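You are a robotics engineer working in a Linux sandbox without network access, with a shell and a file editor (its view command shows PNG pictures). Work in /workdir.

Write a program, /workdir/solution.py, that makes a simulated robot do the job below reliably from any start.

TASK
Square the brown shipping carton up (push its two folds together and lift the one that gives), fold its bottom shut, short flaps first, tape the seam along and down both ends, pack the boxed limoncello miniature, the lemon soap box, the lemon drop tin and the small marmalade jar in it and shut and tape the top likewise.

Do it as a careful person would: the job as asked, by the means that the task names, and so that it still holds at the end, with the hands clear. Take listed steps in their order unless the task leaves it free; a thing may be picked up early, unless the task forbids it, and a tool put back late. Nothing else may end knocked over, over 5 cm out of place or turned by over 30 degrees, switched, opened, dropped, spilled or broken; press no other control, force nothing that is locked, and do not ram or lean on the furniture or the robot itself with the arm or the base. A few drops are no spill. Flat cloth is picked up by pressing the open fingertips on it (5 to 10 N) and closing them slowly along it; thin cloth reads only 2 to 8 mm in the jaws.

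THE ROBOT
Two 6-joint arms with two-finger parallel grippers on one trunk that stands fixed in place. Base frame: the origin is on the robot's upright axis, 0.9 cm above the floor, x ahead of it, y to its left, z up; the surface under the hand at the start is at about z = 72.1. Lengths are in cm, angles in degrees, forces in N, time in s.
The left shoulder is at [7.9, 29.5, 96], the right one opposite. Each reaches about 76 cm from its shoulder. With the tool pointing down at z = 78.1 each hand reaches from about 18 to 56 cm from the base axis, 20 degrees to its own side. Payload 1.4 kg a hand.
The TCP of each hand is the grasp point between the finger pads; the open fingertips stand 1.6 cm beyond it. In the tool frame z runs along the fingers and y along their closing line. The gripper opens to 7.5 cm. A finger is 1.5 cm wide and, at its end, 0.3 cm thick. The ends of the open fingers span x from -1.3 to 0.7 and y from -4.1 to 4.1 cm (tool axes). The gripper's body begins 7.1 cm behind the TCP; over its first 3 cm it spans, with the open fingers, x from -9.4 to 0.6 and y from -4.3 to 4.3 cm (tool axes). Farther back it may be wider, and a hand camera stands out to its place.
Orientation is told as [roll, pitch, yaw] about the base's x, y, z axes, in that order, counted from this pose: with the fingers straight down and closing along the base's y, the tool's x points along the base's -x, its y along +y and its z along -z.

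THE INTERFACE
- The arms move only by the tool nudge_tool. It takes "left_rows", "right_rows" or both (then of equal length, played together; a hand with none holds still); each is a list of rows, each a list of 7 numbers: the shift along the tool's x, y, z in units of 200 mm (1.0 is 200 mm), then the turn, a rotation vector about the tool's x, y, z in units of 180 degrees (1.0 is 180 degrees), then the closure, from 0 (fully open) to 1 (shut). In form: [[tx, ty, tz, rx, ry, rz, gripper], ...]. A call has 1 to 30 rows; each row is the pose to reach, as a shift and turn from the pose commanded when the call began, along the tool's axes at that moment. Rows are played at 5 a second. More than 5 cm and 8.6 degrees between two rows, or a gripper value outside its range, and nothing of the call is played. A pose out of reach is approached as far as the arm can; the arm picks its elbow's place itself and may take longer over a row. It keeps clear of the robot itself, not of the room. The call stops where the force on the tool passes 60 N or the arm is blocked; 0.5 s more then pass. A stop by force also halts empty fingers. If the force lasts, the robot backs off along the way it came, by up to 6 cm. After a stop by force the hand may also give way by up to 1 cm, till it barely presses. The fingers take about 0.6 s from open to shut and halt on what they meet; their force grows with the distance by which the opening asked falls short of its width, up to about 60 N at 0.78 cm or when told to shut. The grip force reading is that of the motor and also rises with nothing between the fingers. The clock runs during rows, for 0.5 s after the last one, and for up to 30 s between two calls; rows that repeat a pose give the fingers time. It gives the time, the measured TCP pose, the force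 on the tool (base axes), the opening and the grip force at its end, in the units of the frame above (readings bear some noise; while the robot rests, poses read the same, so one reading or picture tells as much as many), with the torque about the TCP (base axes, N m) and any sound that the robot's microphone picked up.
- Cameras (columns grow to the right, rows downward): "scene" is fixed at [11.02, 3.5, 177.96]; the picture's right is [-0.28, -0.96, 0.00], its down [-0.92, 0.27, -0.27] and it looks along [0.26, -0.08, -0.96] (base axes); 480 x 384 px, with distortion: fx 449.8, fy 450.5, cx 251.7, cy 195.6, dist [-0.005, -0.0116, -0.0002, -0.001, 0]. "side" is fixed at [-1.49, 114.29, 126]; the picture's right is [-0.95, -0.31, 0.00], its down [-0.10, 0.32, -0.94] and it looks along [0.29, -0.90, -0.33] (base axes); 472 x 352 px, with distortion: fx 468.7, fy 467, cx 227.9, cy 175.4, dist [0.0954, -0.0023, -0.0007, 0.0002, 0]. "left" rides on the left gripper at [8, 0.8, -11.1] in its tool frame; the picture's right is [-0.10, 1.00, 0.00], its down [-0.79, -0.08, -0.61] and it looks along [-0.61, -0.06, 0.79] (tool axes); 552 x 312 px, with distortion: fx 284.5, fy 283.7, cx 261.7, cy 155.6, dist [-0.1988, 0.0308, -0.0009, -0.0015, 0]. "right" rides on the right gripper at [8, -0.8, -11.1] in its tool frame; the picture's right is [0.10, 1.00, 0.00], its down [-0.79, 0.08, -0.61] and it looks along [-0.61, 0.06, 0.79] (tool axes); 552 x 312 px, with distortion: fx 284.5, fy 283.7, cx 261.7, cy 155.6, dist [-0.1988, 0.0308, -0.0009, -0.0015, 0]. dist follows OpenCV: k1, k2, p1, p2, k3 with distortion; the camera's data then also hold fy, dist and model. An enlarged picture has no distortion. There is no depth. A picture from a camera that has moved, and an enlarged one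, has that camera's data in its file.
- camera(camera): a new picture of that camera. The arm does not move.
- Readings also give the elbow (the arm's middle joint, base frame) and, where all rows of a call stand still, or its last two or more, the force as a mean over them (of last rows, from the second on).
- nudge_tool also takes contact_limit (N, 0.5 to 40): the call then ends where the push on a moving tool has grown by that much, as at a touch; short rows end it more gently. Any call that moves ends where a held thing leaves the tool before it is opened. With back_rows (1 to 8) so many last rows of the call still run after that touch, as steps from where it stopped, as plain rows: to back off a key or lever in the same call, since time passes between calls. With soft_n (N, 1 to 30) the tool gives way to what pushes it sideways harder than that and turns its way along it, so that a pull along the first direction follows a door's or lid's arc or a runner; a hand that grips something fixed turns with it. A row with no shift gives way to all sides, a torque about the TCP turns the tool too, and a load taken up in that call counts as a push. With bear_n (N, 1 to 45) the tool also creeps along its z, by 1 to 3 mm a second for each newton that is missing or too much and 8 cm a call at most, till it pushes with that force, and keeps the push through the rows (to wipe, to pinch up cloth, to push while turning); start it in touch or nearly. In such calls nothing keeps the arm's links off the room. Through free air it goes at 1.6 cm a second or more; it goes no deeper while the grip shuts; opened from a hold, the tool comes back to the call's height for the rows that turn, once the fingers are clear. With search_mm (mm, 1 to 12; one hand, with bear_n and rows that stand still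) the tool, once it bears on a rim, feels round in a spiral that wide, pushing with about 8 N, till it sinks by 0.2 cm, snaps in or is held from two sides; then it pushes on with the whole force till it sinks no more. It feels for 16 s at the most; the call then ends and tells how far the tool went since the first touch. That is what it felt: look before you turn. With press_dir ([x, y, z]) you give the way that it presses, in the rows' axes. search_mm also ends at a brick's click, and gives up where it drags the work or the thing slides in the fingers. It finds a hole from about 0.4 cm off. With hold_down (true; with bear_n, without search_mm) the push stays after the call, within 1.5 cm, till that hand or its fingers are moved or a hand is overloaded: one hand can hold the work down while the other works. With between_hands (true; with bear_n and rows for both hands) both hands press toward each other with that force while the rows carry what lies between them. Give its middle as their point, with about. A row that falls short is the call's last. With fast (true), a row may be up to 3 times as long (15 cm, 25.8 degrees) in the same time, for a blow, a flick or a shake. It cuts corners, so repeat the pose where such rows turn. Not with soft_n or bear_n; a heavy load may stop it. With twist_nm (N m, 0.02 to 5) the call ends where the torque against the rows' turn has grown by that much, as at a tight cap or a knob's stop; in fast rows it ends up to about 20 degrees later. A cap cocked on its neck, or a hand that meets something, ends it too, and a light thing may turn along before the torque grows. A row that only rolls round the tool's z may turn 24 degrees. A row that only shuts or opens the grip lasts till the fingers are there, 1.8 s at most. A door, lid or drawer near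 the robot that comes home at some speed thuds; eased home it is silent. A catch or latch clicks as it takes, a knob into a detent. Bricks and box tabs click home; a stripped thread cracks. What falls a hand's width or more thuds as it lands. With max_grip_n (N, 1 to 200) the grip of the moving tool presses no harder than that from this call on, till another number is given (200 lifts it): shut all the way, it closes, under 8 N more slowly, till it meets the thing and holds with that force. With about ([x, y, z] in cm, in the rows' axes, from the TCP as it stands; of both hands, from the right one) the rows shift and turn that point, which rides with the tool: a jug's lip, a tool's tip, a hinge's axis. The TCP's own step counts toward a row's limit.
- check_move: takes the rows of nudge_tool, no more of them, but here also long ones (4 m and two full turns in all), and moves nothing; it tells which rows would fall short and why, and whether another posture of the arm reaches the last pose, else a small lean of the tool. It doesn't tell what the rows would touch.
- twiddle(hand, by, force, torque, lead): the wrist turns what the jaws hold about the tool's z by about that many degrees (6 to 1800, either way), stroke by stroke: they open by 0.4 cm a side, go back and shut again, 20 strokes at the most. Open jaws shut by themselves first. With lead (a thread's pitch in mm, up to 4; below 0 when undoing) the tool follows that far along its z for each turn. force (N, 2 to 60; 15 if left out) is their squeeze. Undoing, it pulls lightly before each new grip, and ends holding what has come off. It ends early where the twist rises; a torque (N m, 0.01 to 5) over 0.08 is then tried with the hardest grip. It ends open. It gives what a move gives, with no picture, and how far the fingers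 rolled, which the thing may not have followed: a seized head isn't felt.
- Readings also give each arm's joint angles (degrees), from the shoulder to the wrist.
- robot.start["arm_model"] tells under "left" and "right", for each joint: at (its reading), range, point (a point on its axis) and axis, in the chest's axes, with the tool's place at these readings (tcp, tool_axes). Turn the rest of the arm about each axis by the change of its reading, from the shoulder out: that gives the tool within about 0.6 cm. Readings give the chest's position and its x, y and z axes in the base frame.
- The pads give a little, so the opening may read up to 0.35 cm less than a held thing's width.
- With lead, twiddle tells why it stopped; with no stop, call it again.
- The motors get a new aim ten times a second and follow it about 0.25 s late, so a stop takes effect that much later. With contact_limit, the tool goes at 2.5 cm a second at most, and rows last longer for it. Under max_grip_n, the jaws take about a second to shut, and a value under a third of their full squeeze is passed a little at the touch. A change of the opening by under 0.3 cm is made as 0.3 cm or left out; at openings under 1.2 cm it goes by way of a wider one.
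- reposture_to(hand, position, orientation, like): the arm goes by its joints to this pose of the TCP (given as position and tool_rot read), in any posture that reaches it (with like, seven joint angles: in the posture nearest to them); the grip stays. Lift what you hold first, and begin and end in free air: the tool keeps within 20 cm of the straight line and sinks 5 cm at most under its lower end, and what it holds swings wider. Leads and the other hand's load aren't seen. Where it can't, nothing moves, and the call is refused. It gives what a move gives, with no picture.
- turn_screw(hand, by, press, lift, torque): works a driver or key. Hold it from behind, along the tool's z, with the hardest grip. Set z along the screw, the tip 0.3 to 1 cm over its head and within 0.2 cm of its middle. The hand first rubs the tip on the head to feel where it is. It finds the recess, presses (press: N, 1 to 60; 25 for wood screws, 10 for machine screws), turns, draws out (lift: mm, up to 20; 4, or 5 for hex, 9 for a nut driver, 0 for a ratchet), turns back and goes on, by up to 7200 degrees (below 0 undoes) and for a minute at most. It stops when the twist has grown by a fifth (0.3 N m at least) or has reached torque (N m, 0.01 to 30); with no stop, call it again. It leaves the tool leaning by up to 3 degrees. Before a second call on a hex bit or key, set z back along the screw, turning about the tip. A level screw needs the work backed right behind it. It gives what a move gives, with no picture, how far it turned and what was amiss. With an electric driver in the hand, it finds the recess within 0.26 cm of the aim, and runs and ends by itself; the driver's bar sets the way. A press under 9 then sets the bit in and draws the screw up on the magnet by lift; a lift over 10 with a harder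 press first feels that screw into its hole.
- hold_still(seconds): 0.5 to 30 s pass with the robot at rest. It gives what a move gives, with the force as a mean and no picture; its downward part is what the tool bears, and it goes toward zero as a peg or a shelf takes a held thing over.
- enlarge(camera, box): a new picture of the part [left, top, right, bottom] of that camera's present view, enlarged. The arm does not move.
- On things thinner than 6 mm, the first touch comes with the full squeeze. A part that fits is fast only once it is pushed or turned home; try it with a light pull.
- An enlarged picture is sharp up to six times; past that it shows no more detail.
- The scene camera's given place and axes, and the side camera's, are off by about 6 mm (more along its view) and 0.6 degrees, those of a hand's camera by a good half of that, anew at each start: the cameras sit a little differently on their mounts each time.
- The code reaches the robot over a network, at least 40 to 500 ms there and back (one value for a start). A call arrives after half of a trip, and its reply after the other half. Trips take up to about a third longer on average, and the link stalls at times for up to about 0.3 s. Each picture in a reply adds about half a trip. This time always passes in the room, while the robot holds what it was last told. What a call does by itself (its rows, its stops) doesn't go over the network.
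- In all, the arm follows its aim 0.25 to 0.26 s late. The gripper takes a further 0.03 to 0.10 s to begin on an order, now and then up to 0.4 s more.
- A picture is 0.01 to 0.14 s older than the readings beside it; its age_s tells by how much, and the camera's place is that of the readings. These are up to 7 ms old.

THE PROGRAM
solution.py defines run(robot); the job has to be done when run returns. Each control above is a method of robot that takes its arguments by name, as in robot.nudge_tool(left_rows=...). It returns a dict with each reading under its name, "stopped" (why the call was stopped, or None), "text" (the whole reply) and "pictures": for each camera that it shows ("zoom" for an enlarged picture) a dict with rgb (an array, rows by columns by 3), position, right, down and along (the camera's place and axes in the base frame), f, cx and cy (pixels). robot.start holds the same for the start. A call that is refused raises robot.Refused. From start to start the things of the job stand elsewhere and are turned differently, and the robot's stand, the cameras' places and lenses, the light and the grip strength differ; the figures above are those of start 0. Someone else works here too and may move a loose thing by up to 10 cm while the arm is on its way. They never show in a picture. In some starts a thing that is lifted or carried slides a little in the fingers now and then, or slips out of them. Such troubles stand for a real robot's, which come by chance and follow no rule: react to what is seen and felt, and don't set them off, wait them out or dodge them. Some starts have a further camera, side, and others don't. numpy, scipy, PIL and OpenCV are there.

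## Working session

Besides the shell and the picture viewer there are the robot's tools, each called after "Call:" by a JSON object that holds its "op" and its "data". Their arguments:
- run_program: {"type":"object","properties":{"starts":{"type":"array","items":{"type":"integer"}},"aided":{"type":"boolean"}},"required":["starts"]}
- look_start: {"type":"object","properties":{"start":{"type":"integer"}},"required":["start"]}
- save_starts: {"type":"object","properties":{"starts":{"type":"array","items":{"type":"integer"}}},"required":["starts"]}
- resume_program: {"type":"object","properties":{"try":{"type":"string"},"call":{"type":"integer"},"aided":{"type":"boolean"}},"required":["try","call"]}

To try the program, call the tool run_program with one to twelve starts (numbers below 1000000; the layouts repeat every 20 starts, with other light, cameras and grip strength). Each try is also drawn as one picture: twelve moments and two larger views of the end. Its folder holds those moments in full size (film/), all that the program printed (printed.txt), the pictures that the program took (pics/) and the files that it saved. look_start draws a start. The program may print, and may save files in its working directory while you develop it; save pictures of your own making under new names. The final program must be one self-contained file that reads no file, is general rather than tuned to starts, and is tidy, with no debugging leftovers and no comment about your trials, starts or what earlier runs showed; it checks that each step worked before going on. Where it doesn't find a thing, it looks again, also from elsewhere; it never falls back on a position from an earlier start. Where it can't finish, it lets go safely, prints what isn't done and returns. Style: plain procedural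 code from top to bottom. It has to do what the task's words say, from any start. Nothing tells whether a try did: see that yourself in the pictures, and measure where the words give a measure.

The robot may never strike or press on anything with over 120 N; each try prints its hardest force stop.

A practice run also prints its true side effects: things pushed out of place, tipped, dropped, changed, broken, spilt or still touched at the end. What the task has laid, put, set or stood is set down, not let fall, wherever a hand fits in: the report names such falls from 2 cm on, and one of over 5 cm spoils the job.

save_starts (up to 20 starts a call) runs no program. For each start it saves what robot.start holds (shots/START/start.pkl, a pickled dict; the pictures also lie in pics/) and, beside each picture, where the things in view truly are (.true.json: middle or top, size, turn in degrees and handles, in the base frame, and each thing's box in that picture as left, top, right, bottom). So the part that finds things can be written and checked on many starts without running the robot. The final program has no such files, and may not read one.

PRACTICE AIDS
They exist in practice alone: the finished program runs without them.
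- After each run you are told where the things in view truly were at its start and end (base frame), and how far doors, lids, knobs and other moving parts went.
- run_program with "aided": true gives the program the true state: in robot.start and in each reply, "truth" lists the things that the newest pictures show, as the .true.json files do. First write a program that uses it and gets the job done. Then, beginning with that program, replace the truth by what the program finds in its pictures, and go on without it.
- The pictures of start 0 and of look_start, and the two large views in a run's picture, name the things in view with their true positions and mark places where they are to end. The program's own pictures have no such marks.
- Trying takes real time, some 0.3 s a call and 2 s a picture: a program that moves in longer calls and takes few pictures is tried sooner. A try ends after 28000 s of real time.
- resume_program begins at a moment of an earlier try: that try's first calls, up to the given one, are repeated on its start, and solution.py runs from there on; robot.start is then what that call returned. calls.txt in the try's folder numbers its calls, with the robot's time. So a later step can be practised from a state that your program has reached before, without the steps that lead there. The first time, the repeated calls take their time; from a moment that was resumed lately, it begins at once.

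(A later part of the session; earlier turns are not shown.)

Call:
{"op": "run_program", "data": {"starts": [0,1,2,3,4,5,7,11,12,13,18,19], "aided": true}}

```text
start 0: the program ran to its end; ended at 2218 s after 990 calls; force stops 0; side effects: none; picture: runs/080_start0/film.png
truly, at the start (base frame, cm): brown shipping carton middle [35.2, -8.7, 72.3], turned -103.0 degrees; boxed limoncello miniature middle [48.3, 17.9, 74.9], turned -18.0 degrees; brown shipping carton inside top [30.9, -7.7, 80.0], turned -103.0 degrees; lemon soap box middle [45.3, 10.3, 74.5], turned -18.0 degrees; lemon drop tin middle [47.3, 29.1, 74.5], turned -21.0 degrees; small marmalade jar middle [56.5, 25.5, 75.1], turned -21.0 degrees; brown shipping carton left wall middle [36.0, -5.3, 72.9], turned to 2.0 degrees (shut 90.0, open 0.0); brown shipping carton left bottom flap middle [27.8, -3.3, 72.9], turned to 0.0 degrees (shut 90.0, open 0.0); brown shipping carton front bottom flap middle [26.6, -6.6, 72.3], turned to 0.0 degrees (shut 90.0, open 0.0); brown shipping carton left top flap middle [44.3, -7.3, 72.9], turned to 0.0 degrees (shut 90.0, open 0.0); brown shipping carton front top flap middle [43.9, -10.8, 72.3], turned to 0.0 degrees (shut 90.0, open 0.0); brown shipping carton back wall middle [31.7, -23.3, 73.2], turned to 178.0 degrees (shut 90.0, open 0.0); brown shipping carton back bottom flap middle [23.1, -21.2, 73.2], turned to 0.0 degrees (shut 90.0, open 0.0); brown shipping carton back top flap middle [40.4, -25.3, 73.2], turned to 0.0 degrees (shut 90.0, open 0.0); order board middle [48.9, 19.7, 72.5], turned -21.0 degrees; carton leaflet middle [69.5, -27.1, 85.4], turned -97.0 degrees
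truly, at the end (base frame, cm): brown shipping carton middle [51.6, -9.0, 77.3], turned -51.0 degrees; boxed limoncello miniature middle [48.2, -9.0, 74.7], turned -47.0 degrees; brown shipping carton inside top [45.6, -13.8, 72.9], turned -51.0 degrees; lemon soap box middle [40.6, -10.3, 74.3], turned 127.0 degrees; lemon drop tin middle [41.4, -10.9, 77.4], turned -65.0 degrees; small marmalade jar middle [45.3, -15.4, 74.6], turned 143.0 degrees; blue tape gun middle [24.0, -48.0, 74.8], turned 75.0 degrees; brown shipping carton back top flap middle [42.8, -16.6, 82.4], turned to 90.3 degrees (shut 90.0, open 0.0)
truly, parts that move: brown shipping carton left wall turns from 90 (shut) to 0 (open) degrees: 2 at the start, 2 to 135 on the way, 88.5 at the end; brown shipping carton left bottom flap turns from 90 (shut) to 0 (open) degrees: 0 at the start, -1.1 to 153.4 on the way, 89.7 at the end; brown shipping carton front bottom flap turns from 90 (shut) to 0 (open) degrees: 0 at the start, -1.9 to 90.3 on the way, 90 at the end; brown shipping carton left top flap turns from 90 (shut) to 0 (open) degrees: 0 at the start, -57.6 to 112.4 on the way, 90 at the end; brown shipping carton front top flap turns from 90 (shut) to 0 (open) degrees: 0 at the start, -4.9 to 90.3 on the way, 90.3 at the end; brown shipping carton back wall turns from 90 (shut) to 0 (open) degrees: 178 at the start, 45 to 178 on the way, 91.5 at the end; brown shipping carton back bottom flap turns from 90 (shut) to 0 (open) degrees: 0 at the start, -2.8 to 90.3 on the way, 90 at the end; brown shipping carton back top flap turns from 90 (shut) to 0 (open) degrees: 0 at the start, -1.4 to 90.3 on the way, 90.3 at the end
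Trouble: the tape does not hold the bottom shut
Trouble: a thing slipped out of the fingers
Trouble: a thing slipped out of the fingers
Trouble: a hand fell short
Trouble: row 1 steps farther than a row can; nothing moved
Trouble: a hand fell short
Trouble: the gun is not to be seen
Not done: tape the top, put the tape gun back

start 1: the program ran to its end; ended at 620 s after 174 calls; force stops 0; side effects: none; picture: runs/080_start1/film.png
truly, at the start (base frame, cm): brown shipping carton middle [41.6, -38.1, 73.7], turned -108.0 degrees; boxed limoncello miniature middle [50.9, -1.6, 76.3], turned 24.0 degrees; brown shipping carton inside top [37.3, -36.7, 81.4], turned -108.0 degrees; lemon soap box middle [54.2, -10.1, 75.9], turned 24.0 degrees; lemon drop tin middle [42.3, 7.2, 75.9], turned 21.0 degrees; small marmalade jar middle [51.4, 10.7, 76.3], turned 21.0 degrees; brown shipping carton left bottom flap middle [34.6, -32.1, 74.3], turned to 0.0 degrees (shut 90.0, open 0.0); brown shipping carton front bottom flap middle [33.1, -35.3, 73.7], turned to 0.0 degrees (shut 90.0, open 0.0); brown shipping carton left wall middle [42.7, -34.7, 74.3], turned to 2.0 degrees (shut 90.0, open 0.0); brown shipping carton back bottom flap middle [28.5, -49.5, 74.6], turned to 0.0 degrees (shut 90.0, open 0.0); brown shipping carton back wall middle [36.9, -52.3, 74.6], turned to 178.0 degrees (shut 90.0, open 0.0); brown shipping carton left top flap middle [50.8, -37.4, 74.3], turned to 0.0 degrees (shut 90.0, open 0.0); brown shipping carton front top flap middle [50.0, -40.8, 73.7], turned to 0.0 degrees (shut 90.0, open 0.0); brown shipping carton right bottom flap middle [27.8, -53.0, 73.9], turned to -0.0 degrees (shut 90.0, open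 0.0); brown shipping carton back top flap middle [45.4, -55.1, 74.6], turned to 0.0 degrees (shut 90.0, open 0.0); brown shipping carton right top flap middle [43.9, -58.3, 73.9], turned to -0.0 degrees (shut 90.0, open 0.0)
truly, at the end (base frame, cm): brown shipping carton middle [53.2, -32.5, 86.2], turned -124.0 degrees; boxed limoncello miniature middle [50.9, -1.6, 76.3], turned 24.0 degrees; brown shipping carton inside top [59.6, -36.8, 90.6], turned -124.0 degrees; lemon soap box middle [54.2, -10.1, 75.9], turned 24.0 degrees; lemon drop tin middle [42.3, 7.2, 75.9], turned 21.0 degrees; small marmalade jar middle [51.4, 10.7, 76.3], turned 21.0 degrees; brown shipping carton right bottom flap middle [51.5, -48.0, 94.7], turned to 0.0 degrees (shut 90.0, open 0.0); brown shipping carton front bottom flap middle [53.2, -32.5, 95.0], turned to 0.0 degrees (shut 90.0, open 0.0); brown shipping carton right wall middle [51.5, -48.0, 86.2], turned to 69.0 degrees (shut 90.0, open 0.0); brown shipping carton back bottom flap middle [62.2, -44.9, 95.0], turned to 0.9 degrees (shut 90.0, open 0.0); brown shipping carton left bottom flap middle [63.9, -29.5, 94.7], turned to 1.3 degrees (shut 90.0, open 0.0)
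truly, parts that move: brown shipping carton left bottom flap turns from 90 (shut) to 0 (open) degrees: 0 at the start, 0 to 7 on the way, 1.3 at the end; brown shipping carton front bottom flap turns from 90 (shut) to 0 (open) degrees: 0 at the start, 0 to 0.2 on the way, 0 at the end; brown shipping carton left wall turns from 90 (shut) to 0 (open) degrees: 2 at the start, 2 to 135 on the way, 69 at the end; brown shipping carton back bottom flap turns from 90 (shut) to 0 (open) degrees: 0 at the start, -9.1 to 1 on the way, 0.9 at the end; brown shipping carton back wall turns from 90 (shut) to 0 (open) degrees: 178 at the start, 45 to 178 on the way, 111 at the end; brown shipping carton left top flap turns from 90 (shut) to 0 (open) degrees: 0 at the start, -0.3 to 0 on the way, -0.3 at the end; brown shipping carton front top flap turns from 90 (shut) to 0 (open) degrees: 0 at the start, 0 to 2.5 on the way, 1.5 at the end; brown shipping carton right bottom flap turns from 90 (shut) to 0 (open) degrees: -0 at the start, -0 to -0 on the way, 0 at the end
Trouble: a hand fell short
Trouble: the carton is not to be seen
Trouble: the carton is not to be seen
Trouble: the carton is not to be seen
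Trouble: the carton is not to be seen
Trouble: the carton is not to be seen
Trouble: the carton is not to be seen
Not done: fold the bottom shut, tape the bottom, pack the goods, fold the top shut, tape the top, put the tape gun back

start 2: the program ran to its end; ended at 1122 s after 509 calls; force stops 0; side effects: order mini broken; picture: runs/080_start2/film.png
truly, at the start (base frame, cm): brown shipping carton middle [34.8, -30.2, 72.5], turned -95.0 degrees; boxed limoncello miniature middle [58.3, -7.5, 75.1], turned 59.0 degrees; brown shipping carton inside top [30.3, -29.8, 80.2], turned -95.0 degrees; lemon soap box middle [64.9, -11.9, 74.7], turned 59.0 degrees; lemon drop tin middle [47.7, -5.9, 74.6], turned 56.0 degrees; small marmalade jar middle [52.9, 1.8, 75.1], turned 56.0 degrees; brown shipping carton back wall middle [33.5, -45.1, 73.4], turned to 178.0 degrees (shut 90.0, open 0.0); brown shipping carton back bottom flap middle [24.6, -44.3, 73.4], turned to 0.0 degrees (shut 90.0, open 0.0); brown shipping carton back top flap middle [42.3, -45.9, 73.4], turned to 0.0 degrees (shut 90.0, open 0.0); brown shipping carton left wall middle [35.1, -26.7, 73.2], turned to 2.0 degrees (shut 90.0, open 0.0); brown shipping carton front bottom flap middle [25.9, -29.4, 72.5], turned to 0.0 degrees (shut 90.0, open 0.0); brown shipping carton front top flap middle [43.6, -30.9, 72.5], turned to 0.0 degrees (shut 90.0, open 0.0); brown shipping carton left bottom flap middle [26.6, -25.9, 73.2], turned to 0.0 degrees (shut 90.0, open 0.0); brown shipping carton left top flap middle [43.5, -27.4, 73.2], turned to 0.0 degrees (shut 90.0, open 0.0); blue tape gun middle [34.9, -72.0, 75.3], turned -5.0 degrees; order board middle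 [56.8, -6.4, 72.7], turned 56.0 degrees
truly, at the end (base frame, cm): brown shipping carton middle [50.2, -26.8, 77.6], turned -80.0 degrees; boxed limoncello miniature middle [36.6, 5.8, 74.3], turned 59.0 degrees; brown shipping carton inside top [42.6, -28.1, 73.1], turned -80.0 degrees; lemon soap box middle [64.9, -11.8, 74.7], turned 59.0 degrees; lemon drop tin middle [47.7, -5.9, 74.6], turned 56.0 degrees; small marmalade jar middle [52.9, 1.9, 75.1], turned 56.0 degrees; brown shipping carton left top flap middle [40.4, -15.6, 85.6], turned to -28.5 degrees (shut 90.0, open 0.0); brown shipping carton left wall middle [40.8, -17.4, 77.6], turned to 87.5 degrees (shut 90.0, open 0.0); order board middle [56.8, -6.4, 72.7], turned 56.0 degrees; brown shipping carton left bottom flap middle [41.6, -21.2, 72.9], turned to 89.9 degrees (shut 90.0, open 0.0); brown shipping carton front top flap middle [50.1, -26.8, 86.5], turned to 0.9 degrees (shut 90.0, open 0.0); brown shipping carton back top flap middle [35.2, -30.1, 86.5], turned to 1.1 degrees (shut 90.0, open 0.0); brown shipping carton front bottom flap middle [46.4, -27.5, 72.5], turned to 90.2 degrees (shut 90.0, open 0.0); brown shipping carton back wall middle [35.2, -30.1, 77.6], turned to 92.5 degrees (shut 90.0, open 0.0); brown shipping carton back bottom flap middle [38.9, -29.4, 72.5], turned to 90.2 degrees (shut 90.0, open 0.0); terracotta tile middle [54.9, 40.3, 72.8], turned 78.0 degrees
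truly, parts that move: brown shipping carton back wall turns from 90 (shut) to 0 (open) degrees: 178 at the start, 45 to 178 on the way, 92.5 at the end; brown shipping carton back bottom flap turns from 90 (shut) to 0 (open) degrees: 0 at the start, -3.3 to 90.3 on the way, 90.2 at the end; brown shipping carton back top flap turns from 90 (shut) to 0 (open) degrees: 0 at the start, -3.1 to 2.6 on the way, 1.1 at the end; brown shipping carton left wall turns from 90 (shut) to 0 (open) degrees: 2 at the start, 2 to 135 on the way, 87.5 at the end; brown shipping carton front bottom flap turns from 90 (shut) to 0 (open) degrees: 0 at the start, -2.3 to 90.3 on the way, 90.2 at the end; brown shipping carton front top flap turns from 90 (shut) to 0 (open) degrees: 0 at the start, -1.7 to 9.2 on the way, 0.9 at the end; brown shipping carton left bottom flap turns from 90 (shut) to 0 (open) degrees: 0 at the start, -0.2 to 154.2 on the way, 89.9 at the end; brown shipping carton left top flap turns from 90 (shut) to 0 (open) degrees: 0 at the start, -57.3 to 3.3 on the way, -28.5 at the end
Trouble: the bottom flaps do not stay folded
Trouble: a hand fell short
Trouble: row 1 steps farther than a row can; nothing moved
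Trouble: a hand fell short
Trouble: a hand fell short
Trouble: row 1 steps farther than a row can; nothing moved
Trouble: a hand fell short
Trouble: a hand fell short
Trouble: row 1 steps farther than a row can; nothing moved
Trouble: a hand fell short
Not done: pack the goods, fold the top shut, tape the top, put the tape gun back

start 3: the program ran to its end; ended at 734 s after 331 calls; force stops 0; side effects: none; picture: runs/080_start3/film.png
truly, at the start (base frame, cm): brown shipping carton middle [37.4, -17.9, 73.1], turned -74.0 degrees; boxed limoncello miniature middle [49.3, 16.1, 75.5], turned -150.0 degrees; brown shipping carton inside top [33.1, -19.1, 80.7], turned -74.0 degrees; lemon soap box middle [45.3, 24.0, 75.1], turned -150.0 degrees; lemon drop tin middle [58.5, 8.6, 75.2], turned -153.0 degrees; small marmalade jar middle [50.0, 4.2, 75.7], turned -153.0 degrees; brown shipping carton left bottom flap middle [28.2, -16.8, 73.7], turned to 0.0 degrees (shut 90.0, open 0.0); brown shipping carton left wall middle [36.4, -14.5, 73.7], turned to 2.0 degrees (shut 90.0, open 0.0); brown shipping carton front bottom flap middle [28.8, -20.3, 73.1], turned to 0.0 degrees (shut 90.0, open 0.0); brown shipping carton left top flap middle [44.6, -12.1, 73.7], turned to 0.0 degrees (shut 90.0, open 0.0); brown shipping carton front top flap middle [45.9, -15.4, 73.1], turned to 0.0 degrees (shut 90.0, open 0.0); terracotta tile middle [41.5, 59.3, 73.3], turned -94.0 degrees; brown shipping carton back bottom flap middle [33.0, -34.7, 74.0], turned to 0.0 degrees (shut 90.0, open 0.0); brown shipping carton back wall middle [41.5, -32.3, 74.0], turned to 178.0 degrees (shut 90.0, open 0.0); brown shipping carton back top flap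 middle [50.0, -29.8, 74.0], turned to 0.0 degrees (shut 90.0, open 0.0); folded blue t-shirt middle [60.8, 57.1, 78.0], turned -94.0 degrees
truly, at the end (base frame, cm): brown shipping carton middle [42.0, -17.4, 85.5], turned -36.0 degrees; boxed limoncello miniature middle [49.3, 16.1, 75.5], turned -150.0 degrees; brown shipping carton inside top [46.5, -11.2, 90.0], turned -36.0 degrees; lemon soap box middle [45.3, 24.0, 75.1], turned -150.0 degrees; lemon drop tin middle [58.5, 8.6, 75.2], turned -153.0 degrees; small marmalade jar middle [50.0, 4.3, 75.7], turned -153.0 degrees; brown shipping carton left bottom flap middle [40.6, -6.9, 90.2], turned to 90.0 degrees (shut 90.0, open 0.0); brown shipping carton back bottom flap middle [48.9, -8.1, 90.6], turned to 90.3 degrees (shut 90.0, open 0.0); brown shipping carton back wall middle [51.2, -5.1, 85.5], turned to 90.9 degrees (shut 90.0, open 0.0); brown shipping carton left wall middle [37.5, -4.6, 85.5], turned to 89.1 degrees (shut 90.0, open 0.0); order board middle [50.3, 14.3, 73.3], turned -153.0 degrees; brown shipping carton front bottom flap middle [44.2, -14.3, 90.6], turned to 90.3 degrees (shut 90.0, open 0.0); blue tape gun middle [16.1, -42.9, 75.5], turned 12.0 degrees
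truly, parts that move: brown shipping carton left bottom flap turns from 90 (shut) to 0 (open) degrees: 0 at the start, 0 to 155.7 on the way, 90 at the end; brown shipping carton left wall turns from 90 (shut) to 0 (open) degrees: 2 at the start, 2 to 135 on the way, 89.1 at the end; brown shipping carton front bottom flap turns from 90 (shut) to 0 (open) degrees: 0 at the start, -2.6 to 90.3 on the way, 90.3 at the end; brown shipping carton left top flap turns from 90 (shut) to 0 (open) degrees: 0 at the start, 0 to 1.3 on the way, 1.3 at the end; brown shipping carton front top flap turns from 90 (shut) to 0 (open) degrees: 0 at the start, -1 to 1.3 on the way, 1 at the end; brown shipping carton back bottom flap turns from 90 (shut) to 0 (open) degrees: 0 at the start, -2.7 to 90.3 on the way, 90.3 at the end; brown shipping carton back wall turns from 90 (shut) to 0 (open) degrees: 178 at the start, 45 to 178 on the way, 90.9 at the end; brown shipping carton back top flap turns from 90 (shut) to 0 (open) degrees: 0 at the start, 0 to 7.2 on the way, 7.2 at the end
Trouble: a hand fell short
Trouble: row 1 steps farther than a row can; nothing moved
Trouble: a hand fell short
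Trouble: the gun is not to be seen
Trouble: row 1 steps farther than a row can; nothing moved
Trouble: row 1 steps farther than a row can; nothing moved
Trouble: the gun is not to be seen
Trouble: row 1 steps farther than a row can; nothing moved
Trouble: row 1 steps farther than a row can; nothing moved
Not done: tape the bottom, pack the goods, fold the top shut, tape the top, put the tape gun back

start 4: the program ran to its end; ended at 894 s after 351 calls; force stops 0; side effects: order gun is still touched; picture: runs/080_start4/film.png
truly, at the start (base frame, cm): brown shipping carton middle [44.4, -10.2, 73.2], turned -69.0 degrees; boxed limoncello miniature middle [47.5, 25.9, 75.8], turned 169.0 degrees; brown shipping carton inside top [40.2, -11.8, 80.9], turned -69.0 degrees; lemon soap box middle [49.3, 33.6, 75.4], turned 169.0 degrees; lemon drop tin middle [49.8, 15.3, 75.4], turned 166.0 degrees; small marmalade jar middle [40.5, 17.5, 75.8], turned 166.0 degrees; order board middle [47.0, 24.1, 73.4], turned 166.0 degrees; brown shipping carton left bottom flap middle [35.2, -10.0, 73.8], turned to 0.0 degrees (shut 90.0, open 0.0); brown shipping carton front bottom flap middle [36.1, -13.4, 73.2], turned to 0.0 degrees (shut 90.0, open 0.0); brown shipping carton left wall middle [43.1, -6.9, 73.8], turned to 2.0 degrees (shut 90.0, open 0.0); brown shipping carton back bottom flap middle [41.6, -27.4, 74.1], turned to 0.0 degrees (shut 90.0, open 0.0); brown shipping carton left top flap middle [51.0, -3.8, 73.8], turned to 0.0 degrees (shut 90.0, open 0.0); brown shipping carton back wall middle [49.9, -24.1, 74.1], turned to 178.0 degrees (shut 90.0, open 0.0); brown shipping carton front top flap middle [52.6, -6.9, 73.2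], turned to 0.0 degrees (shut 90.0, open 0.0); brown shipping carton back top flap middle [58.1, -20.9, 74.1], turned to 0.0 degrees (shut 90.0, open 0.0)
truly, at the end (base frame, cm): brown shipping carton middle [51.4, -11.9, 85.7], turned -66.0 degrees; boxed limoncello miniature middle [47.5, 25.9, 75.8], turned 169.0 degrees; brown shipping carton inside top [58.4, -8.7, 90.1], turned -66.0 degrees; lemon soap box middle [49.3, 33.6, 75.4], turned 169.0 degrees; lemon drop tin middle [49.8, 15.3, 75.4], turned 166.0 degrees; small marmalade jar middle [40.5, 17.5, 75.8], turned 166.0 degrees; blue tape gun middle [55.3, -43.6, 78.3], turned 50.0 degrees; brown shipping carton right top flap middle [63.0, -19.1, 77.1], turned to -1.3 degrees (shut 90.0, open 0.0); brown shipping carton right wall middle [63.0, -19.0, 85.6], turned to 89.1 degrees (shut 90.0, open 0.0); brown shipping carton right bottom flap middle [61.5, -15.5, 90.5], turned to 87.8 degrees (shut 90.0, open 0.0); brown shipping carton front top flap middle [51.3, -11.9, 76.8], turned to -0.0 degrees (shut 90.0, open 0.0); brown shipping carton front bottom flap middle [54.2, -10.6, 93.0], turned to 53.4 degrees (shut 90.0, open 0.0); brown shipping carton back top flap middle [64.9, -6.0, 76.8], turned to 8.4 degrees (shut 90.0, open 0.0)
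truly, parts that move: brown shipping carton left bottom flap turns from 90 (shut) to 0 (open) degrees: 0 at the start, -0.2 to 157.5 on the way, 89.3 at the end; brown shipping carton front bottom flap turns from 90 (shut) to 0 (open) degrees: 0 at the start, -1.1 to 90.5 on the way, 53.4 at the end; brown shipping carton left wall turns from 90 (shut) to 0 (open) degrees: 2 at the start, 2 to 135 on the way, 89.1 at the end; brown shipping carton back bottom flap turns from 90 (shut) to 0 (open) degrees: 0 at the start, -5.3 to 90.3 on the way, 60.3 at the end; brown shipping carton left top flap turns from 90 (shut) to 0 (open) degrees: 0 at the start, 0 to 1.2 on the way, 1.2 at the end; brown shipping carton back wall turns from 90 (shut) to 0 (open) degrees: 178 at the start, 45 to 178 on the way, 90.9 at the end; brown shipping carton front top flap turns from 90 (shut) to 0 (open) degrees: 0 at the start, -3 to 11.5 on the way, -0 at the end; brown shipping carton back top flap turns from 90 (shut) to 0 (open) degrees: 0 at the start, -4.2 to 16.8 on the way, 8.4 at the end
Trouble: a hand met something
Trouble: a hand met something
Trouble: row 1 steps farther than a row can; nothing moved
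Trouble: a hand fell short
Trouble: row 1 steps farther than a row can; nothing moved
Trouble: a hand fell short
Trouble: a hand fell short
Not done: tape the bottom, pack the goods, fold the top shut, tape the top, put the tape gun back

start 5: the program ran to its end; ended at 2020 s after 958 calls; force stops 1, the hardest at 117 N; side effects: none; picture: runs/080_start5/film.png
truly, at the start (base frame, cm): brown shipping carton middle [37.1, -18.7, 72.6], turned -70.0 degrees; boxed limoncello miniature middle [50.4, 20.4, 75.1], turned -143.0 degrees; brown shipping carton inside top [32.9, -20.2, 80.2], turned -70.0 degrees; lemon soap box middle [45.8, 27.2, 74.7], turned -143.0 degrees; lemon drop tin middle [59.7, 14.4, 74.6], turned -146.0 degrees; small marmalade jar middle [52.6, 9.6, 75.2], turned -146.0 degrees; brown shipping carton left wall middle [35.9, -15.4, 73.2], turned to 2.0 degrees (shut 90.0, open 0.0); brown shipping carton left bottom flap middle [27.9, -18.3, 73.2], turned to 0.0 degrees (shut 90.0, open 0.0); brown shipping carton left top flap middle [43.9, -12.5, 73.2], turned to 0.0 degrees (shut 90.0, open 0.0); brown shipping carton front bottom flap middle [28.8, -21.7, 72.6], turned to 0.0 degrees (shut 90.0, open 0.0); brown shipping carton front top flap middle [45.5, -15.6, 72.6], turned to 0.0 degrees (shut 90.0, open 0.0); brown shipping carton back wall middle [42.3, -32.8, 73.5], turned to 178.0 degrees (shut 90.0, open 0.0); brown shipping carton back bottom flap middle [33.9, -35.8, 73.5], turned to 0.0 degrees (shut 90.0, open 0.0); brown shipping carton back top flap middle [50.6, -29.7, 73.5], turned to 0.0 degrees (shut 90.0, open 0.0); brown shipping carton right top flap middle [51.5, -33.1, 72.8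], turned to -0.0 degrees (shut 90.0, open 0.0); terracotta tile middle [44.6, 61.1, 72.8], turned -98.0 degrees
truly, at the end (base frame, cm): brown shipping carton middle [55.2, -10.4, 77.6], turned -50.0 degrees; boxed limoncello miniature middle [51.4, -10.6, 74.9], turned 130.0 degrees; brown shipping carton inside top [49.2, -15.3, 73.2], turned -50.0 degrees; lemon soap box middle [44.7, -11.9, 74.6], turned 128.0 degrees; lemon drop tin middle [45.3, -12.2, 77.5], turned 24.0 degrees; small marmalade jar middle [48.9, -16.9, 74.8], turned -100.0 degrees
truly, parts that move: brown shipping carton left wall turns from 90 (shut) to 0 (open) degrees: 2 at the start, 2 to 135 on the way, 89.8 at the end; brown shipping carton left bottom flap turns from 90 (shut) to 0 (open) degrees: 0 at the start, -1.4 to 157.3 on the way, 89.7 at the end; brown shipping carton left top flap turns from 90 (shut) to 0 (open) degrees: 0 at the start, -53.6 to 110.6 on the way, 90 at the end; brown shipping carton front bottom flap turns from 90 (shut) to 0 (open) degrees: 0 at the start, -5.5 to 90.3 on the way, 90 at the end; brown shipping carton front top flap turns from 90 (shut) to 0 (open) degrees: 0 at the start, -4.4 to 90.3 on the way, 90.3 at the end; brown shipping carton back wall turns from 90 (shut) to 0 (open) degrees: 178 at the start, 45 to 178 on the way, 90.2 at the end; brown shipping carton back bottom flap turns from 90 (shut) to 0 (open) degrees: 0 at the start, -5.5 to 90.3 on the way, 90 at the end; brown shipping carton back top flap turns from 90 (shut) to 0 (open) degrees: 0 at the start, -3.6 to 90.3 on the way, 90.3 at the end
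Trouble: the bottom flaps do not stay folded
Trouble: a hand met something
The carton is packed, and taped at both ends.

start 7: the program ran to its end; ended at 2222 s after 967 calls; force stops 1, the hardest at 97 N; side effects: none; picture: runs/080_start7/film.png
truly, at the start (base frame, cm): brown shipping carton middle [44.1, -1.3, 73.7], turned -75.0 degrees; boxed limoncello miniature middle [42.2, 30.9, 76.2], turned 155.0 degrees; brown shipping carton inside top [39.8, -2.5, 81.4], turned -75.0 degrees; lemon soap box middle [46.1, 38.3, 75.8], turned 155.0 degrees; lemon drop tin middle [41.4, 19.6, 75.7], turned 152.0 degrees; small marmalade jar middle [33.2, 23.9, 76.3], turned 152.0 degrees; brown shipping carton left bottom flap middle [35.0, -0.1, 74.4], turned to 0.0 degrees (shut 90.0, open 0.0); order board middle [41.2, 29.1, 73.9], turned 152.0 degrees; brown shipping carton front bottom flap middle [35.5, -3.6, 73.7], turned to 0.0 degrees (shut 90.0, open 0.0); brown shipping carton left wall middle [43.2, 2.0, 74.4], turned to 2.0 degrees (shut 90.0, open 0.0); brown shipping carton back bottom flap middle [39.4, -18.1, 74.6], turned to 0.0 degrees (shut 90.0, open 0.0); brown shipping carton left top flap middle [51.4, 4.2, 74.4], turned to 0.0 degrees (shut 90.0, open 0.0); brown shipping carton back wall middle [48.0, -15.8, 74.6], turned to 178.0 degrees (shut 90.0, open 0.0); brown shipping carton front top flap middle [52.7, 1.0, 73.7], turned to 0.0 degrees (shut 90.0, open 0.0); brown shipping carton back top flap middle [56.6, -13.5, 74.6], turned to 0.0 degrees (shut 90.0, open 0.0)
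truly, at the end (base frame, cm): brown shipping carton middle [45.3, -11.4, 78.8], turned -83.0 degrees; boxed limoncello miniature middle [41.6, -9.7, 76.1], turned 96.0 degrees; brown shipping carton inside top [37.7, -12.4, 74.3], turned -83.0 degrees; lemon soap box middle [35.6, -7.2, 75.8], turned 99.0 degrees; lemon drop tin middle [35.5, -6.0, 78.8], turned -119.0 degrees; small marmalade jar middle [36.9, -13.9, 76.1], turned -36.0 degrees; brown shipping carton right top flap middle [38.6, -19.8, 83.7], turned to 87.2 degrees (shut 90.0, open 0.0); brown shipping carton back top flap middle [32.9, -13.1, 86.4], turned to 48.1 degrees (shut 90.0, open 0.0); brown shipping carton right wall middle [39.1, -23.5, 78.8], turned to 89.4 degrees (shut 90.0, open 0.0)
truly, parts that move: brown shipping carton left bottom flap turns from 90 (shut) to 0 (open) degrees: 0 at the start, -0.6 to 160 on the way, 89.7 at the end; brown shipping carton front bottom flap turns from 90 (shut) to 0 (open) degrees: 0 at the start, -0.1 to 90.3 on the way, 90 at the end; brown shipping carton left wall turns from 90 (shut) to 0 (open) degrees: 2 at the start, 2 to 135 on the way, 89.4 at the end; brown shipping carton back bottom flap turns from 90 (shut) to 0 (open) degrees: 0 at the start, -6.4 to 90.3 on the way, 90 at the end; brown shipping carton left top flap turns from 90 (shut) to 0 (open) degrees: 0 at the start, -60.8 to 114.2 on the way, 87.7 at the end; brown shipping carton back wall turns from 90 (shut) to 0 (open) degrees: 178 at the start, 45 to 178 on the way, 90.6 at the end; brown shipping carton front top flap turns from 90 (shut) to 0 (open) degrees: 0 at the start, -7 to 90 on the way, 47.3 at the end; brown shipping carton back top flap turns from 90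 (shut) to 0 (open) degrees: 0 at the start, -5 to 88.7 on the way, 48.1 at the end
Trouble: the bottom flaps do not stay folded
Trouble: a hand met something
Trouble: the gun is not to be seen
Trouble: the carton is not to be seen
Trouble: the gun is not to be seen
Trouble: the carton is not to be seen
Not done: tape the top, put the tape gun back

start 11: the program ran to its end; ended at 1993 s after 813 calls; force stops 0; side effects: none; picture: runs/080_start11/film.png
truly, at the start (base frame, cm): brown shipping carton middle [42.8, -16.1, 72.9], turned -102.0 degrees; boxed limoncello miniature middle [59.7, 12.4, 75.3], turned 71.0 degrees; brown shipping carton inside top [38.4, -15.2, 80.5], turned -102.0 degrees; lemon soap box middle [68.0, 9.0, 74.9], turned 71.0 degrees; lemon drop tin middle [47.7, 12.3, 75.0], turned 68.0 degrees; small marmalade jar middle [51.1, 20.7, 75.5], turned 68.0 degrees; brown shipping carton back bottom flap middle [31.0, -29.0, 73.8], turned to 0.0 degrees (shut 90.0, open 0.0); brown shipping carton front bottom flap middle [34.1, -14.3, 72.9], turned to 0.0 degrees (shut 90.0, open 0.0); brown shipping carton back wall middle [39.7, -30.8, 73.8], turned to 178.0 degrees (shut 90.0, open 0.0); brown shipping carton left bottom flap middle [35.2, -10.9, 73.5], turned to 0.0 degrees (shut 90.0, open 0.0); brown shipping carton left wall middle [43.5, -12.7, 73.5], turned to 2.0 degrees (shut 90.0, open 0.0); brown shipping carton back top flap middle [48.4, -32.6, 73.8], turned to 0.0 degrees (shut 90.0, open 0.0); brown shipping carton front top flap middle [51.5, -17.9, 72.9], turned to 0.0 degrees (shut 90.0, open 0.0); brown shipping carton left top flap middle [51.8, -14.4, 73.5], turned to 0.0 degrees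 (shut 90.0, open 0.0); terracotta tile middle [45.1, 60.4, 73.1], turned -89.0 degrees; folded blue t-shirt middle [64.6, 59.7, 77.8], turned -89.0 degrees
truly, at the end (base frame, cm): brown shipping carton middle [52.9, -9.5, 77.9], turned -50.0 degrees; boxed limoncello miniature middle [49.3, -10.0, 75.1], turned 135.0 degrees; brown shipping carton inside top [47.1, -14.5, 73.5], turned -50.0 degrees; lemon soap box middle [42.7, -11.5, 74.8], turned -49.0 degrees; lemon drop tin middle [43.0, -11.2, 77.7], turned -146.0 degrees; small marmalade jar middle [47.0, -16.6, 75.2], turned 146.0 degrees
truly, parts that move: brown shipping carton back bottom flap turns from 90 (shut) to 0 (open) degrees: 0 at the start, -5.6 to 90.3 on the way, 90 at the end; brown shipping carton front bottom flap turns from 90 (shut) to 0 (open) degrees: 0 at the start, 0 to 90.3 on the way, 90 at the end; brown shipping carton back wall turns from 90 (shut) to 0 (open) degrees: 178 at the start, 45 to 178 on the way, 91.5 at the end; brown shipping carton left bottom flap turns from 90 (shut) to 0 (open) degrees: 0 at the start, -1 to 159.6 on the way, 89.7 at the end; brown shipping carton left wall turns from 90 (shut) to 0 (open) degrees: 2 at the start, 2 to 135 on the way, 88.5 at the end; brown shipping carton back top flap turns from 90 (shut) to 0 (open) degrees: 0 at the start, -1.3 to 90.3 on the way, 90.2 at the end; brown shipping carton front top flap turns from 90 (shut) to 0 (open) degrees: 0 at the start, -3.7 to 90.3 on the way, 90.3 at the end; brown shipping carton left top flap turns from 90 (shut) to 0 (open) degrees: 0 at the start, -53.2 to 112 on the way, 90 at the end
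The carton is packed, and taped at both ends.

start 12: the program ran to its end; ended at 1356 s after 614 calls; force stops 0; side effects: none; picture: runs/080_start12/film.png
truly, at the start (base frame, cm): brown shipping carton middle [25.0, -27.7, 72.8], turned -126.0 degrees; boxed limoncello miniature middle [42.7, -0.6, 75.3], turned -60.0 degrees; brown shipping carton inside top [21.4, -25.1, 80.5], turned -126.0 degrees; lemon soap box middle [35.2, -4.4, 74.9], turned -60.0 degrees; lemon drop tin middle [49.9, 8.0, 74.9], turned -63.0 degrees; small marmalade jar middle [53.9, 0.1, 75.5], turned -63.0 degrees; terracotta tile middle [41.7, 44.4, 73.1], turned -103.0 degrees; folded blue t-shirt middle [60.4, 39.1, 77.8], turned -103.0 degrees; folded blue t-shirt middle [60.4, 38.6, 75.7], turned -102.0 degrees; folded blue t-shirt middle [60.4, 39.2, 73.7], turned -105.0 degrees; brown shipping carton left wall middle [27.1, -24.8, 73.5], turned to 2.0 degrees (shut 90.0, open 0.0); brown shipping carton left top flap middle [34.0, -29.8, 73.5], turned to 0.0 degrees (shut 90.0, open 0.0); brown shipping carton front top flap middle [32.3, -32.8, 72.8], turned to 0.0 degrees (shut 90.0, open 0.0); brown shipping carton left bottom flap middle [20.2, -19.9, 73.5], turned to 0.0 degrees (shut 90.0, open 0.0); brown shipping carton front bottom flap middle [17.8, -22.5, 72.8], turned to 0.0 degrees (shut 90.0, open 0.0); brown shipping carton back wall middle [16.3, -39.9, 73.8], turned to 178.0 degrees (shut 90.0, open 0.0)
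truly, at the end (base frame, cm): brown shipping carton middle [35.6, -35.8, 85.3], turned -53.0 degrees; boxed limoncello miniature middle [42.7, -0.6, 75.3], turned -60.0 degrees; brown shipping carton inside top [41.7, -31.2, 89.8], turned -53.0 degrees; lemon soap box middle [35.2, -4.4, 74.9], turned -60.0 degrees; lemon drop tin middle [49.9, 8.0, 74.9], turned -63.0 degrees; small marmalade jar middle [53.9, 0.1, 75.5], turned -63.0 degrees; brown shipping carton front bottom flap middle [38.0, -34.0, 92.8], turned to 51.2 degrees (shut 90.0, open 0.0); brown shipping carton back bottom flap middle [47.1, -28.0, 93.9], turned to 22.6 degrees (shut 90.0, open 0.0); brown shipping carton left bottom flap middle [37.4, -25.7, 90.0], turned to 89.6 degrees (shut 90.0, open 0.0); brown shipping carton right bottom flap middle [46.5, -37.3, 90.0], turned to 89.9 degrees (shut 90.0, open 0.0); brown shipping carton left wall middle [35.2, -22.5, 85.3], turned to 87.4 degrees (shut 90.0, open 0.0); brown shipping carton back wall middle [48.2, -27.1, 85.3], turned to 92.6 degrees (shut 90.0, open 0.0); brown shipping carton front top flap middle [35.7, -35.8, 76.4], turned to 2.3 degrees (shut 90.0, open 0.0)
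truly, parts that move: brown shipping carton left wall turns from 90 (shut) to 0 (open) degrees: 2 at the start, 2 to 135 on the way, 87.4 at the end; brown shipping carton left top flap turns from 90 (shut) to 0 (open) degrees: 0 at the start, 0 to 0.3 on the way, 0 at the end; brown shipping carton front top flap turns from 90 (shut) to 0 (open) degrees: 0 at the start, -12.6 to 12.8 on the way, 2.3 at the end; brown shipping carton left bottom flap turns from 90 (shut) to 0 (open) degrees: 0 at the start, -1.2 to 157.8 on the way, 89.6 at the end; brown shipping carton front bottom flap turns from 90 (shut) to 0 (open) degrees: 0 at the start, -6.6 to 90.3 on the way, 51.2 at the end; brown shipping carton back wall turns from 90 (shut) to 0 (open) degrees: 178 at the start, 45 to 178 on the way, 92.6 at the end; brown shipping carton back top flap turns from 90 (shut) to 0 (open) degrees: 0 at the start, 0 to 17.5 on the way, 6.3 at the end; brown shipping carton back bottom flap turns from 90 (shut) to 0 (open) degrees: 0 at the start, -13.8 to 48.8 on the way, 22.6 at the end
Trouble: the bottom flaps do not stay folded
Trouble: the bottom flaps do not stay folded
Trouble: the bottom flaps do not stay folded
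Not done: fold the bottom shut, tape the bottom, pack the goods, fold the top shut, tape the top, put the tape gun back

start 13: the program ran to its end; ended at 1555 s after 524 calls; force stops 1, the hardest at 60 N; side effects: none; picture: runs/080_start13/film.png
truly, at the start (base frame, cm): brown shipping carton middle [38.7, -27.6, 72.3], turned -112.0 degrees; boxed limoncello miniature middle [48.2, 4.4, 74.9], turned 155.0 degrees; brown shipping carton inside top [34.5, -26.0, 80.0], turned -112.0 degrees; lemon soap box middle [52.0, 11.6, 74.5], turned 155.0 degrees; lemon drop tin middle [47.8, -6.7, 74.4], turned 152.0 degrees; small marmalade jar middle [39.1, -2.1, 74.9], turned 152.0 degrees; terracotta tile middle [37.2, 49.5, 72.6], turned -91.0 degrees; folded blue t-shirt middle [56.7, 48.3, 77.3], turned -90.0 degrees; brown shipping carton left bottom flap middle [32.1, -21.2, 73.0], turned to 0.0 degrees (shut 90.0, open 0.0); brown shipping carton front bottom flap middle [30.4, -24.3, 72.3], turned to 0.0 degrees (shut 90.0, open 0.0); folded blue t-shirt middle [56.7, 47.8, 75.2], turned -89.0 degrees; brown shipping carton left wall middle [40.0, -24.3, 73.0], turned to 2.0 degrees (shut 90.0, open 0.0); folded blue t-shirt middle [56.6, 48.4, 73.2], turned -92.0 degrees; brown shipping carton back bottom flap middle [24.9, -38.2, 73.2], turned to 0.0 degrees (shut 90.0, open 0.0); brown shipping carton back wall middle [33.1, -41.5, 73.2], turned to 178.0 degrees (shut 90.0, open 0.0); brown shipping carton left top flap middle [47.8, -27.5, 73.0], turned to 0.0 degrees (shut 90.0, open 0.0)
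truly, at the end (base frame, cm): brown shipping carton middle [39.7, -28.9, 72.3], turned -117.0 degrees; boxed limoncello miniature middle [48.2, 4.4, 74.9], turned 155.0 degrees; brown shipping carton inside top [35.8, -26.8, 80.0], turned -117.0 degrees; lemon soap box middle [52.0, 11.6, 74.5], turned 155.0 degrees; lemon drop tin middle [47.8, -6.7, 74.4], turned 152.0 degrees; small marmalade jar middle [39.1, -2.1, 74.9], turned 152.0 degrees
truly, parts that move: brown shipping carton left bottom flap turns from 90 (shut) to 0 (open) degrees: 0 at the start, 0 to 0.4 on the way, 0.4 at the end; brown shipping carton front bottom flap turns from 90 (shut) to 0 (open) degrees: 0 at the start, 0 to 0.1 on the way, -0 at the end; brown shipping carton left wall turns from 90 (shut) to 0 (open) degrees: 2 at the start, 2 to 2.4 on the way, 2 at the end; brown shipping carton back bottom flap turns from 90 (shut) to 0 (open) degrees: 0 at the start, 0 to 0 on the way, 0 at the end; brown shipping carton back wall turns from 90 (shut) to 0 (open) degrees: 178 at the start, 177.7 to 178 on the way, 178 at the end; brown shipping carton left top flap turns from 90 (shut) to 0 (open) degrees: 0 at the start, 0 to 0.1 on the way, 0.1 at the end; brown shipping carton front top flap turns from 90 (shut) to 0 (open) degrees: 0 at the start, 0 to 0.1 on the way, 0.1 at the end; brown shipping carton back top flap turns from 90 (shut) to 0 (open) degrees: 0 at the start, -0.6 to 0.6 on the way, 0.5 at the end
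Trouble: a hand met something
Trouble: the right hand cannot reach where it should go
Trouble: the right hand cannot reach where it should go
Not done: square the carton, fold the bottom shut, tape the bottom, pack the goods, fold the top shut, tape the top, put the tape gun back

start 18: the program ran to its end; ended at 945 s after 381 calls; force stops 0; side effects: order carton is still touched; order carton back bottom is still touched; order gun is still touched; picture: runs/080_start18/film.png
truly, at the start (base frame, cm): brown shipping carton middle [29.6, -19.8, 72.7], turned -86.0 degrees; boxed limoncello miniature middle [35.6, 14.2, 75.1], turned -130.0 degrees; brown shipping carton inside top [25.1, -20.2, 80.3], turned -86.0 degrees; lemon soap box middle [29.4, 20.0, 74.7], turned -130.0 degrees; lemon drop tin middle [46.3, 10.1, 74.8], turned -133.0 degrees; small marmalade jar middle [40.4, 3.8, 75.4], turned -133.0 degrees; brown shipping carton left top flap middle [37.8, -15.7, 73.3], turned to 0.0 degrees (shut 90.0, open 0.0); brown shipping carton left wall middle [29.3, -16.3, 73.3], turned to 2.0 degrees (shut 90.0, open 0.0); brown shipping carton front top flap middle [38.4, -19.2, 72.7], turned to 0.0 degrees (shut 90.0, open 0.0); folded blue t-shirt middle [50.2, 54.5, 77.6], turned -91.0 degrees; terracotta tile middle [30.8, 56.0, 72.9], turned 89.0 degrees; folded blue t-shirt middle [50.2, 54.0, 75.6], turned -90.0 degrees; brown shipping carton left bottom flap middle [20.9, -16.9, 73.3], turned to 0.0 degrees (shut 90.0, open 0.0); brown shipping carton front bottom flap middle [20.7, -20.5, 72.7], turned to 0.0 degrees (shut 90.0, open 0.0); brown shipping carton back wall middle [30.6, -34.8, 73.6], turned to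 178.0 degrees (shut 90.0, open 0.0); brown shipping carton back top flap middle [39.5, -34.2, 73.6], turned to 0.0 degrees (shut 90.0, open 0.0)
truly, at the end (base frame, cm): brown shipping carton middle [20.8, -12.8, 85.1], turned -115.0 degrees; boxed limoncello miniature middle [35.6, 14.3, 75.1], turned -130.0 degrees; brown shipping carton inside top [27.7, -16.0, 89.6], turned -115.0 degrees; lemon soap box middle [29.4, 20.1, 74.7], turned -130.0 degrees; lemon drop tin middle [46.3, 10.2, 74.8], turned -133.0 degrees; small marmalade jar middle [40.4, 3.9, 75.4], turned -133.0 degrees; brown shipping carton back bottom flap middle [31.0, -18.1, 90.2], turned to 90.3 degrees (shut 90.0, open 0.0); brown shipping carton left bottom flap middle [30.6, -9.5, 89.8], turned to 90.0 degrees (shut 90.0, open 0.0); blue tape gun middle [39.7, -26.4, 98.9], turned -99.0 degrees; brown shipping carton front bottom flap middle [23.5, -14.1, 92.5], turned to 53.2 degrees (shut 90.0, open 0.0); brown shipping carton back wall middle [34.5, -19.7, 85.1], turned to 91.9 degrees (shut 90.0, open 0.0); brown shipping carton left wall middle [32.3, -6.1, 85.1], turned to 88.1 degrees (shut 90.0, open 0.0); brown shipping carton right bottom flap middle [24.6, -23.0, 89.8], turned to 90.0 degrees (shut 90.0, open 0.0); brown shipping carton back top flap middle [34.4, -19.6, 76.3], turned to 1.3 degrees (shut 90.0, open 0.0); brown shipping carton right wall middle [22.9, -26.4, 85.1], turned to 88.1 degrees (shut 90.0, open 0.0); brown shipping carton left top flap middle [32.3, -6.1, 76.7], turned to -0.0 degrees (shut 90.0, open 0.0)
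truly, parts that move: brown shipping carton left top flap turns from 90 (shut) to 0 (open) degrees: 0 at the start, 0 to 0 on the way, -0 at the end; brown shipping carton left wall turns from 90 (shut) to 0 (open) degrees: 2 at the start, 2 to 135 on the way, 88.1 at the end; brown shipping carton front top flap turns from 90 (shut) to 0 (open) degrees: 0 at the start, 0 to 4.6 on the way, 1.3 at the end; brown shipping carton left bottom flap turns from 90 (shut) to 0 (open) degrees: 0 at the start, -0.7 to 155.3 on the way, 90 at the end; brown shipping carton front bottom flap turns from 90 (shut) to 0 (open) degrees: 0 at the start, -2.8 to 90.3 on the way, 53.2 at the end; brown shipping carton back wall turns from 90 (shut) to 0 (open) degrees: 178 at the start, 45 to 178 on the way, 91.9 at the end; brown shipping carton back top flap turns from 90 (shut) to 0 (open) degrees: 0 at the start, -2.3 to 7.8 on the way, 1.3 at the end; brown shipping carton back bottom flap turns from 90 (shut) to 0 (open) degrees: 0 at the start, -4.2 to 90.4 on the way, 90.3 at the end
Trouble: a hand fell short
Trouble: row 1 steps farther than a row can; nothing moved
Trouble: a hand fell short
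Trouble: a hand met something
Trouble: the carton is not to be seen
Trouble: a hand fell short
Trouble: row 1 steps farther than a row can; nothing moved
Trouble: a hand fell short
Not done: tape the bottom, pack the goods, fold the top shut, tape the top, put the tape gun back

start 19: the program ran to its end; ended at 1519 s after 772 calls; force stops 0; side effects: order gun is still touched; picture: runs/080_start19/film.png
truly, at the start (base frame, cm): brown shipping carton middle [39.6, -8.4, 72.7], turned -61.0 degrees; boxed limoncello miniature middle [43.8, 19.7, 75.1], turned 126.0 degrees; brown shipping carton inside top [35.7, -10.5, 80.4], turned -61.0 degrees; lemon soap box middle [51.0, 24.4, 74.7], turned 126.0 degrees; lemon drop tin middle [37.7, 9.7, 74.9], turned 123.0 degrees; small marmalade jar middle [32.2, 18.1, 75.4], turned 123.0 degrees; brown shipping carton left bottom flap middle [30.4, -9.4, 73.3], turned to 0.0 degrees (shut 90.0, open 0.0); brown shipping carton front bottom flap middle [31.8, -12.7, 72.7], turned to 0.0 degrees (shut 90.0, open 0.0); brown shipping carton left wall middle [37.9, -5.3, 73.3], turned to 2.0 degrees (shut 90.0, open 0.0); brown shipping carton left top flap middle [45.3, -1.2, 73.3], turned to 0.0 degrees (shut 90.0, open 0.0); brown shipping carton back bottom flap middle [39.0, -25.8, 73.6], turned to 0.0 degrees (shut 90.0, open 0.0); brown shipping carton front top flap middle [47.3, -4.1, 72.7], turned to 0.0 degrees (shut 90.0, open 0.0); order board middle [42.1, 18.6, 72.9], turned 123.0 degrees; brown shipping carton back wall middle [46.8, -21.5, 73.6], turned to 178.0 degrees (shut 90.0, open 0.0); brown shipping carton right bottom flap middle [41.1, -28.7, 72.9], turned to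 -0.0 degrees (shut 90.0, open 0.0); brown shipping carton right wall middle [48.5, -24.6, 72.9], turned to 2.0 degrees (shut 90.0, open 0.0)
truly, at the end (base frame, cm): brown shipping carton middle [55.5, -10.2, 77.7], turned -52.0 degrees; boxed limoncello miniature middle [51.5, -10.7, 74.9], turned 127.0 degrees; brown shipping carton inside top [49.5, -14.9, 73.3], turned -52.0 degrees; lemon soap box middle [45.0, -11.4, 74.6], turned -55.0 degrees; lemon drop tin middle [44.9, -12.2, 77.7], turned 126.0 degrees; small marmalade jar middle [49.3, -16.7, 75.2], turned -30.0 degrees; blue tape gun middle [40.8, -2.3, 97.8], turned -55.0 degrees; brown shipping carton left top flap middle [44.9, -9.2, 82.4], turned to 90.0 degrees (shut 90.0, open 0.0); brown shipping carton left wall middle [42.6, -6.2, 77.7], turned to 89.9 degrees (shut 90.0, open 0.0); brown shipping carton front top flap middle [52.5, -12.6, 82.8], turned to 90.3 degrees (shut 90.0, open 0.0); brown shipping carton back top flap middle [46.5, -17.4, 82.8], turned to 90.3 degrees (shut 90.0, open 0.0); brown shipping carton left bottom flap middle [44.9, -9.2, 73.1], turned to 89.7 degrees (shut 90.0, open 0.0); brown shipping carton back wall middle [43.5, -19.7, 77.7], turned to 90.1 degrees (shut 90.0, open 0.0); order board middle [42.1, 18.6, 72.9], turned 123.0 degrees; brown shipping carton right top flap middle [54.1, -20.7, 82.4], turned to 90.0 degrees (shut 90.0, open 0.0); brown shipping carton front bottom flap middle [52.5, -12.6, 72.7], turned to 90.0 degrees (shut 90.0, open 0.0)
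truly, parts that move: brown shipping carton left bottom flap turns from 90 (shut) to 0 (open) degrees: 0 at the start, -0.5 to 153.3 on the way, 89.7 at the end; brown shipping carton front bottom flap turns from 90 (shut) to 0 (open) degrees: 0 at the start, -5.7 to 90.3 on the way, 90 at the end; brown shipping carton left wall turns from 90 (shut) to 0 (open) degrees: 2 at the start, 2 to 135 on the way, 89.9 at the end; brown shipping carton left top flap turns from 90 (shut) to 0 (open) degrees: 0 at the start, -55.1 to 111.7 on the way, 90 at the end; brown shipping carton back bottom flap turns from 90 (shut) to 0 (open) degrees: 0 at the start, -5.4 to 90.3 on the way, 90 at the end; brown shipping carton front top flap turns from 90 (shut) to 0 (open) degrees: 0 at the start, -6.5 to 90.3 on the way, 90.3 at the end; brown shipping carton back wall turns from 90 (shut) to 0 (open) degrees: 178 at the start, 45 to 178 on the way, 90.1 at the end; brown shipping carton right bottom flap turns from 90 (shut) to 0 (open) degrees: -0 at the start, -0.8 to 154 on the way, 89.7 at the end
Trouble: a hand fell short
Trouble: row 1 steps farther than a row can; nothing moved
Trouble: a hand fell short
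Trouble: row 1 steps farther than a row can; nothing moved
Trouble: row 1 steps farther than a row can; nothing moved
Trouble: row 1 steps farther than a row can; nothing moved
Trouble: row 1 steps farther than a row can; nothing moved
Trouble: row 1 steps farther than a row can; nothing moved
Trouble: row 1 steps farther than a row can; nothing moved
Not done: tape the top, put the tape gun back
```

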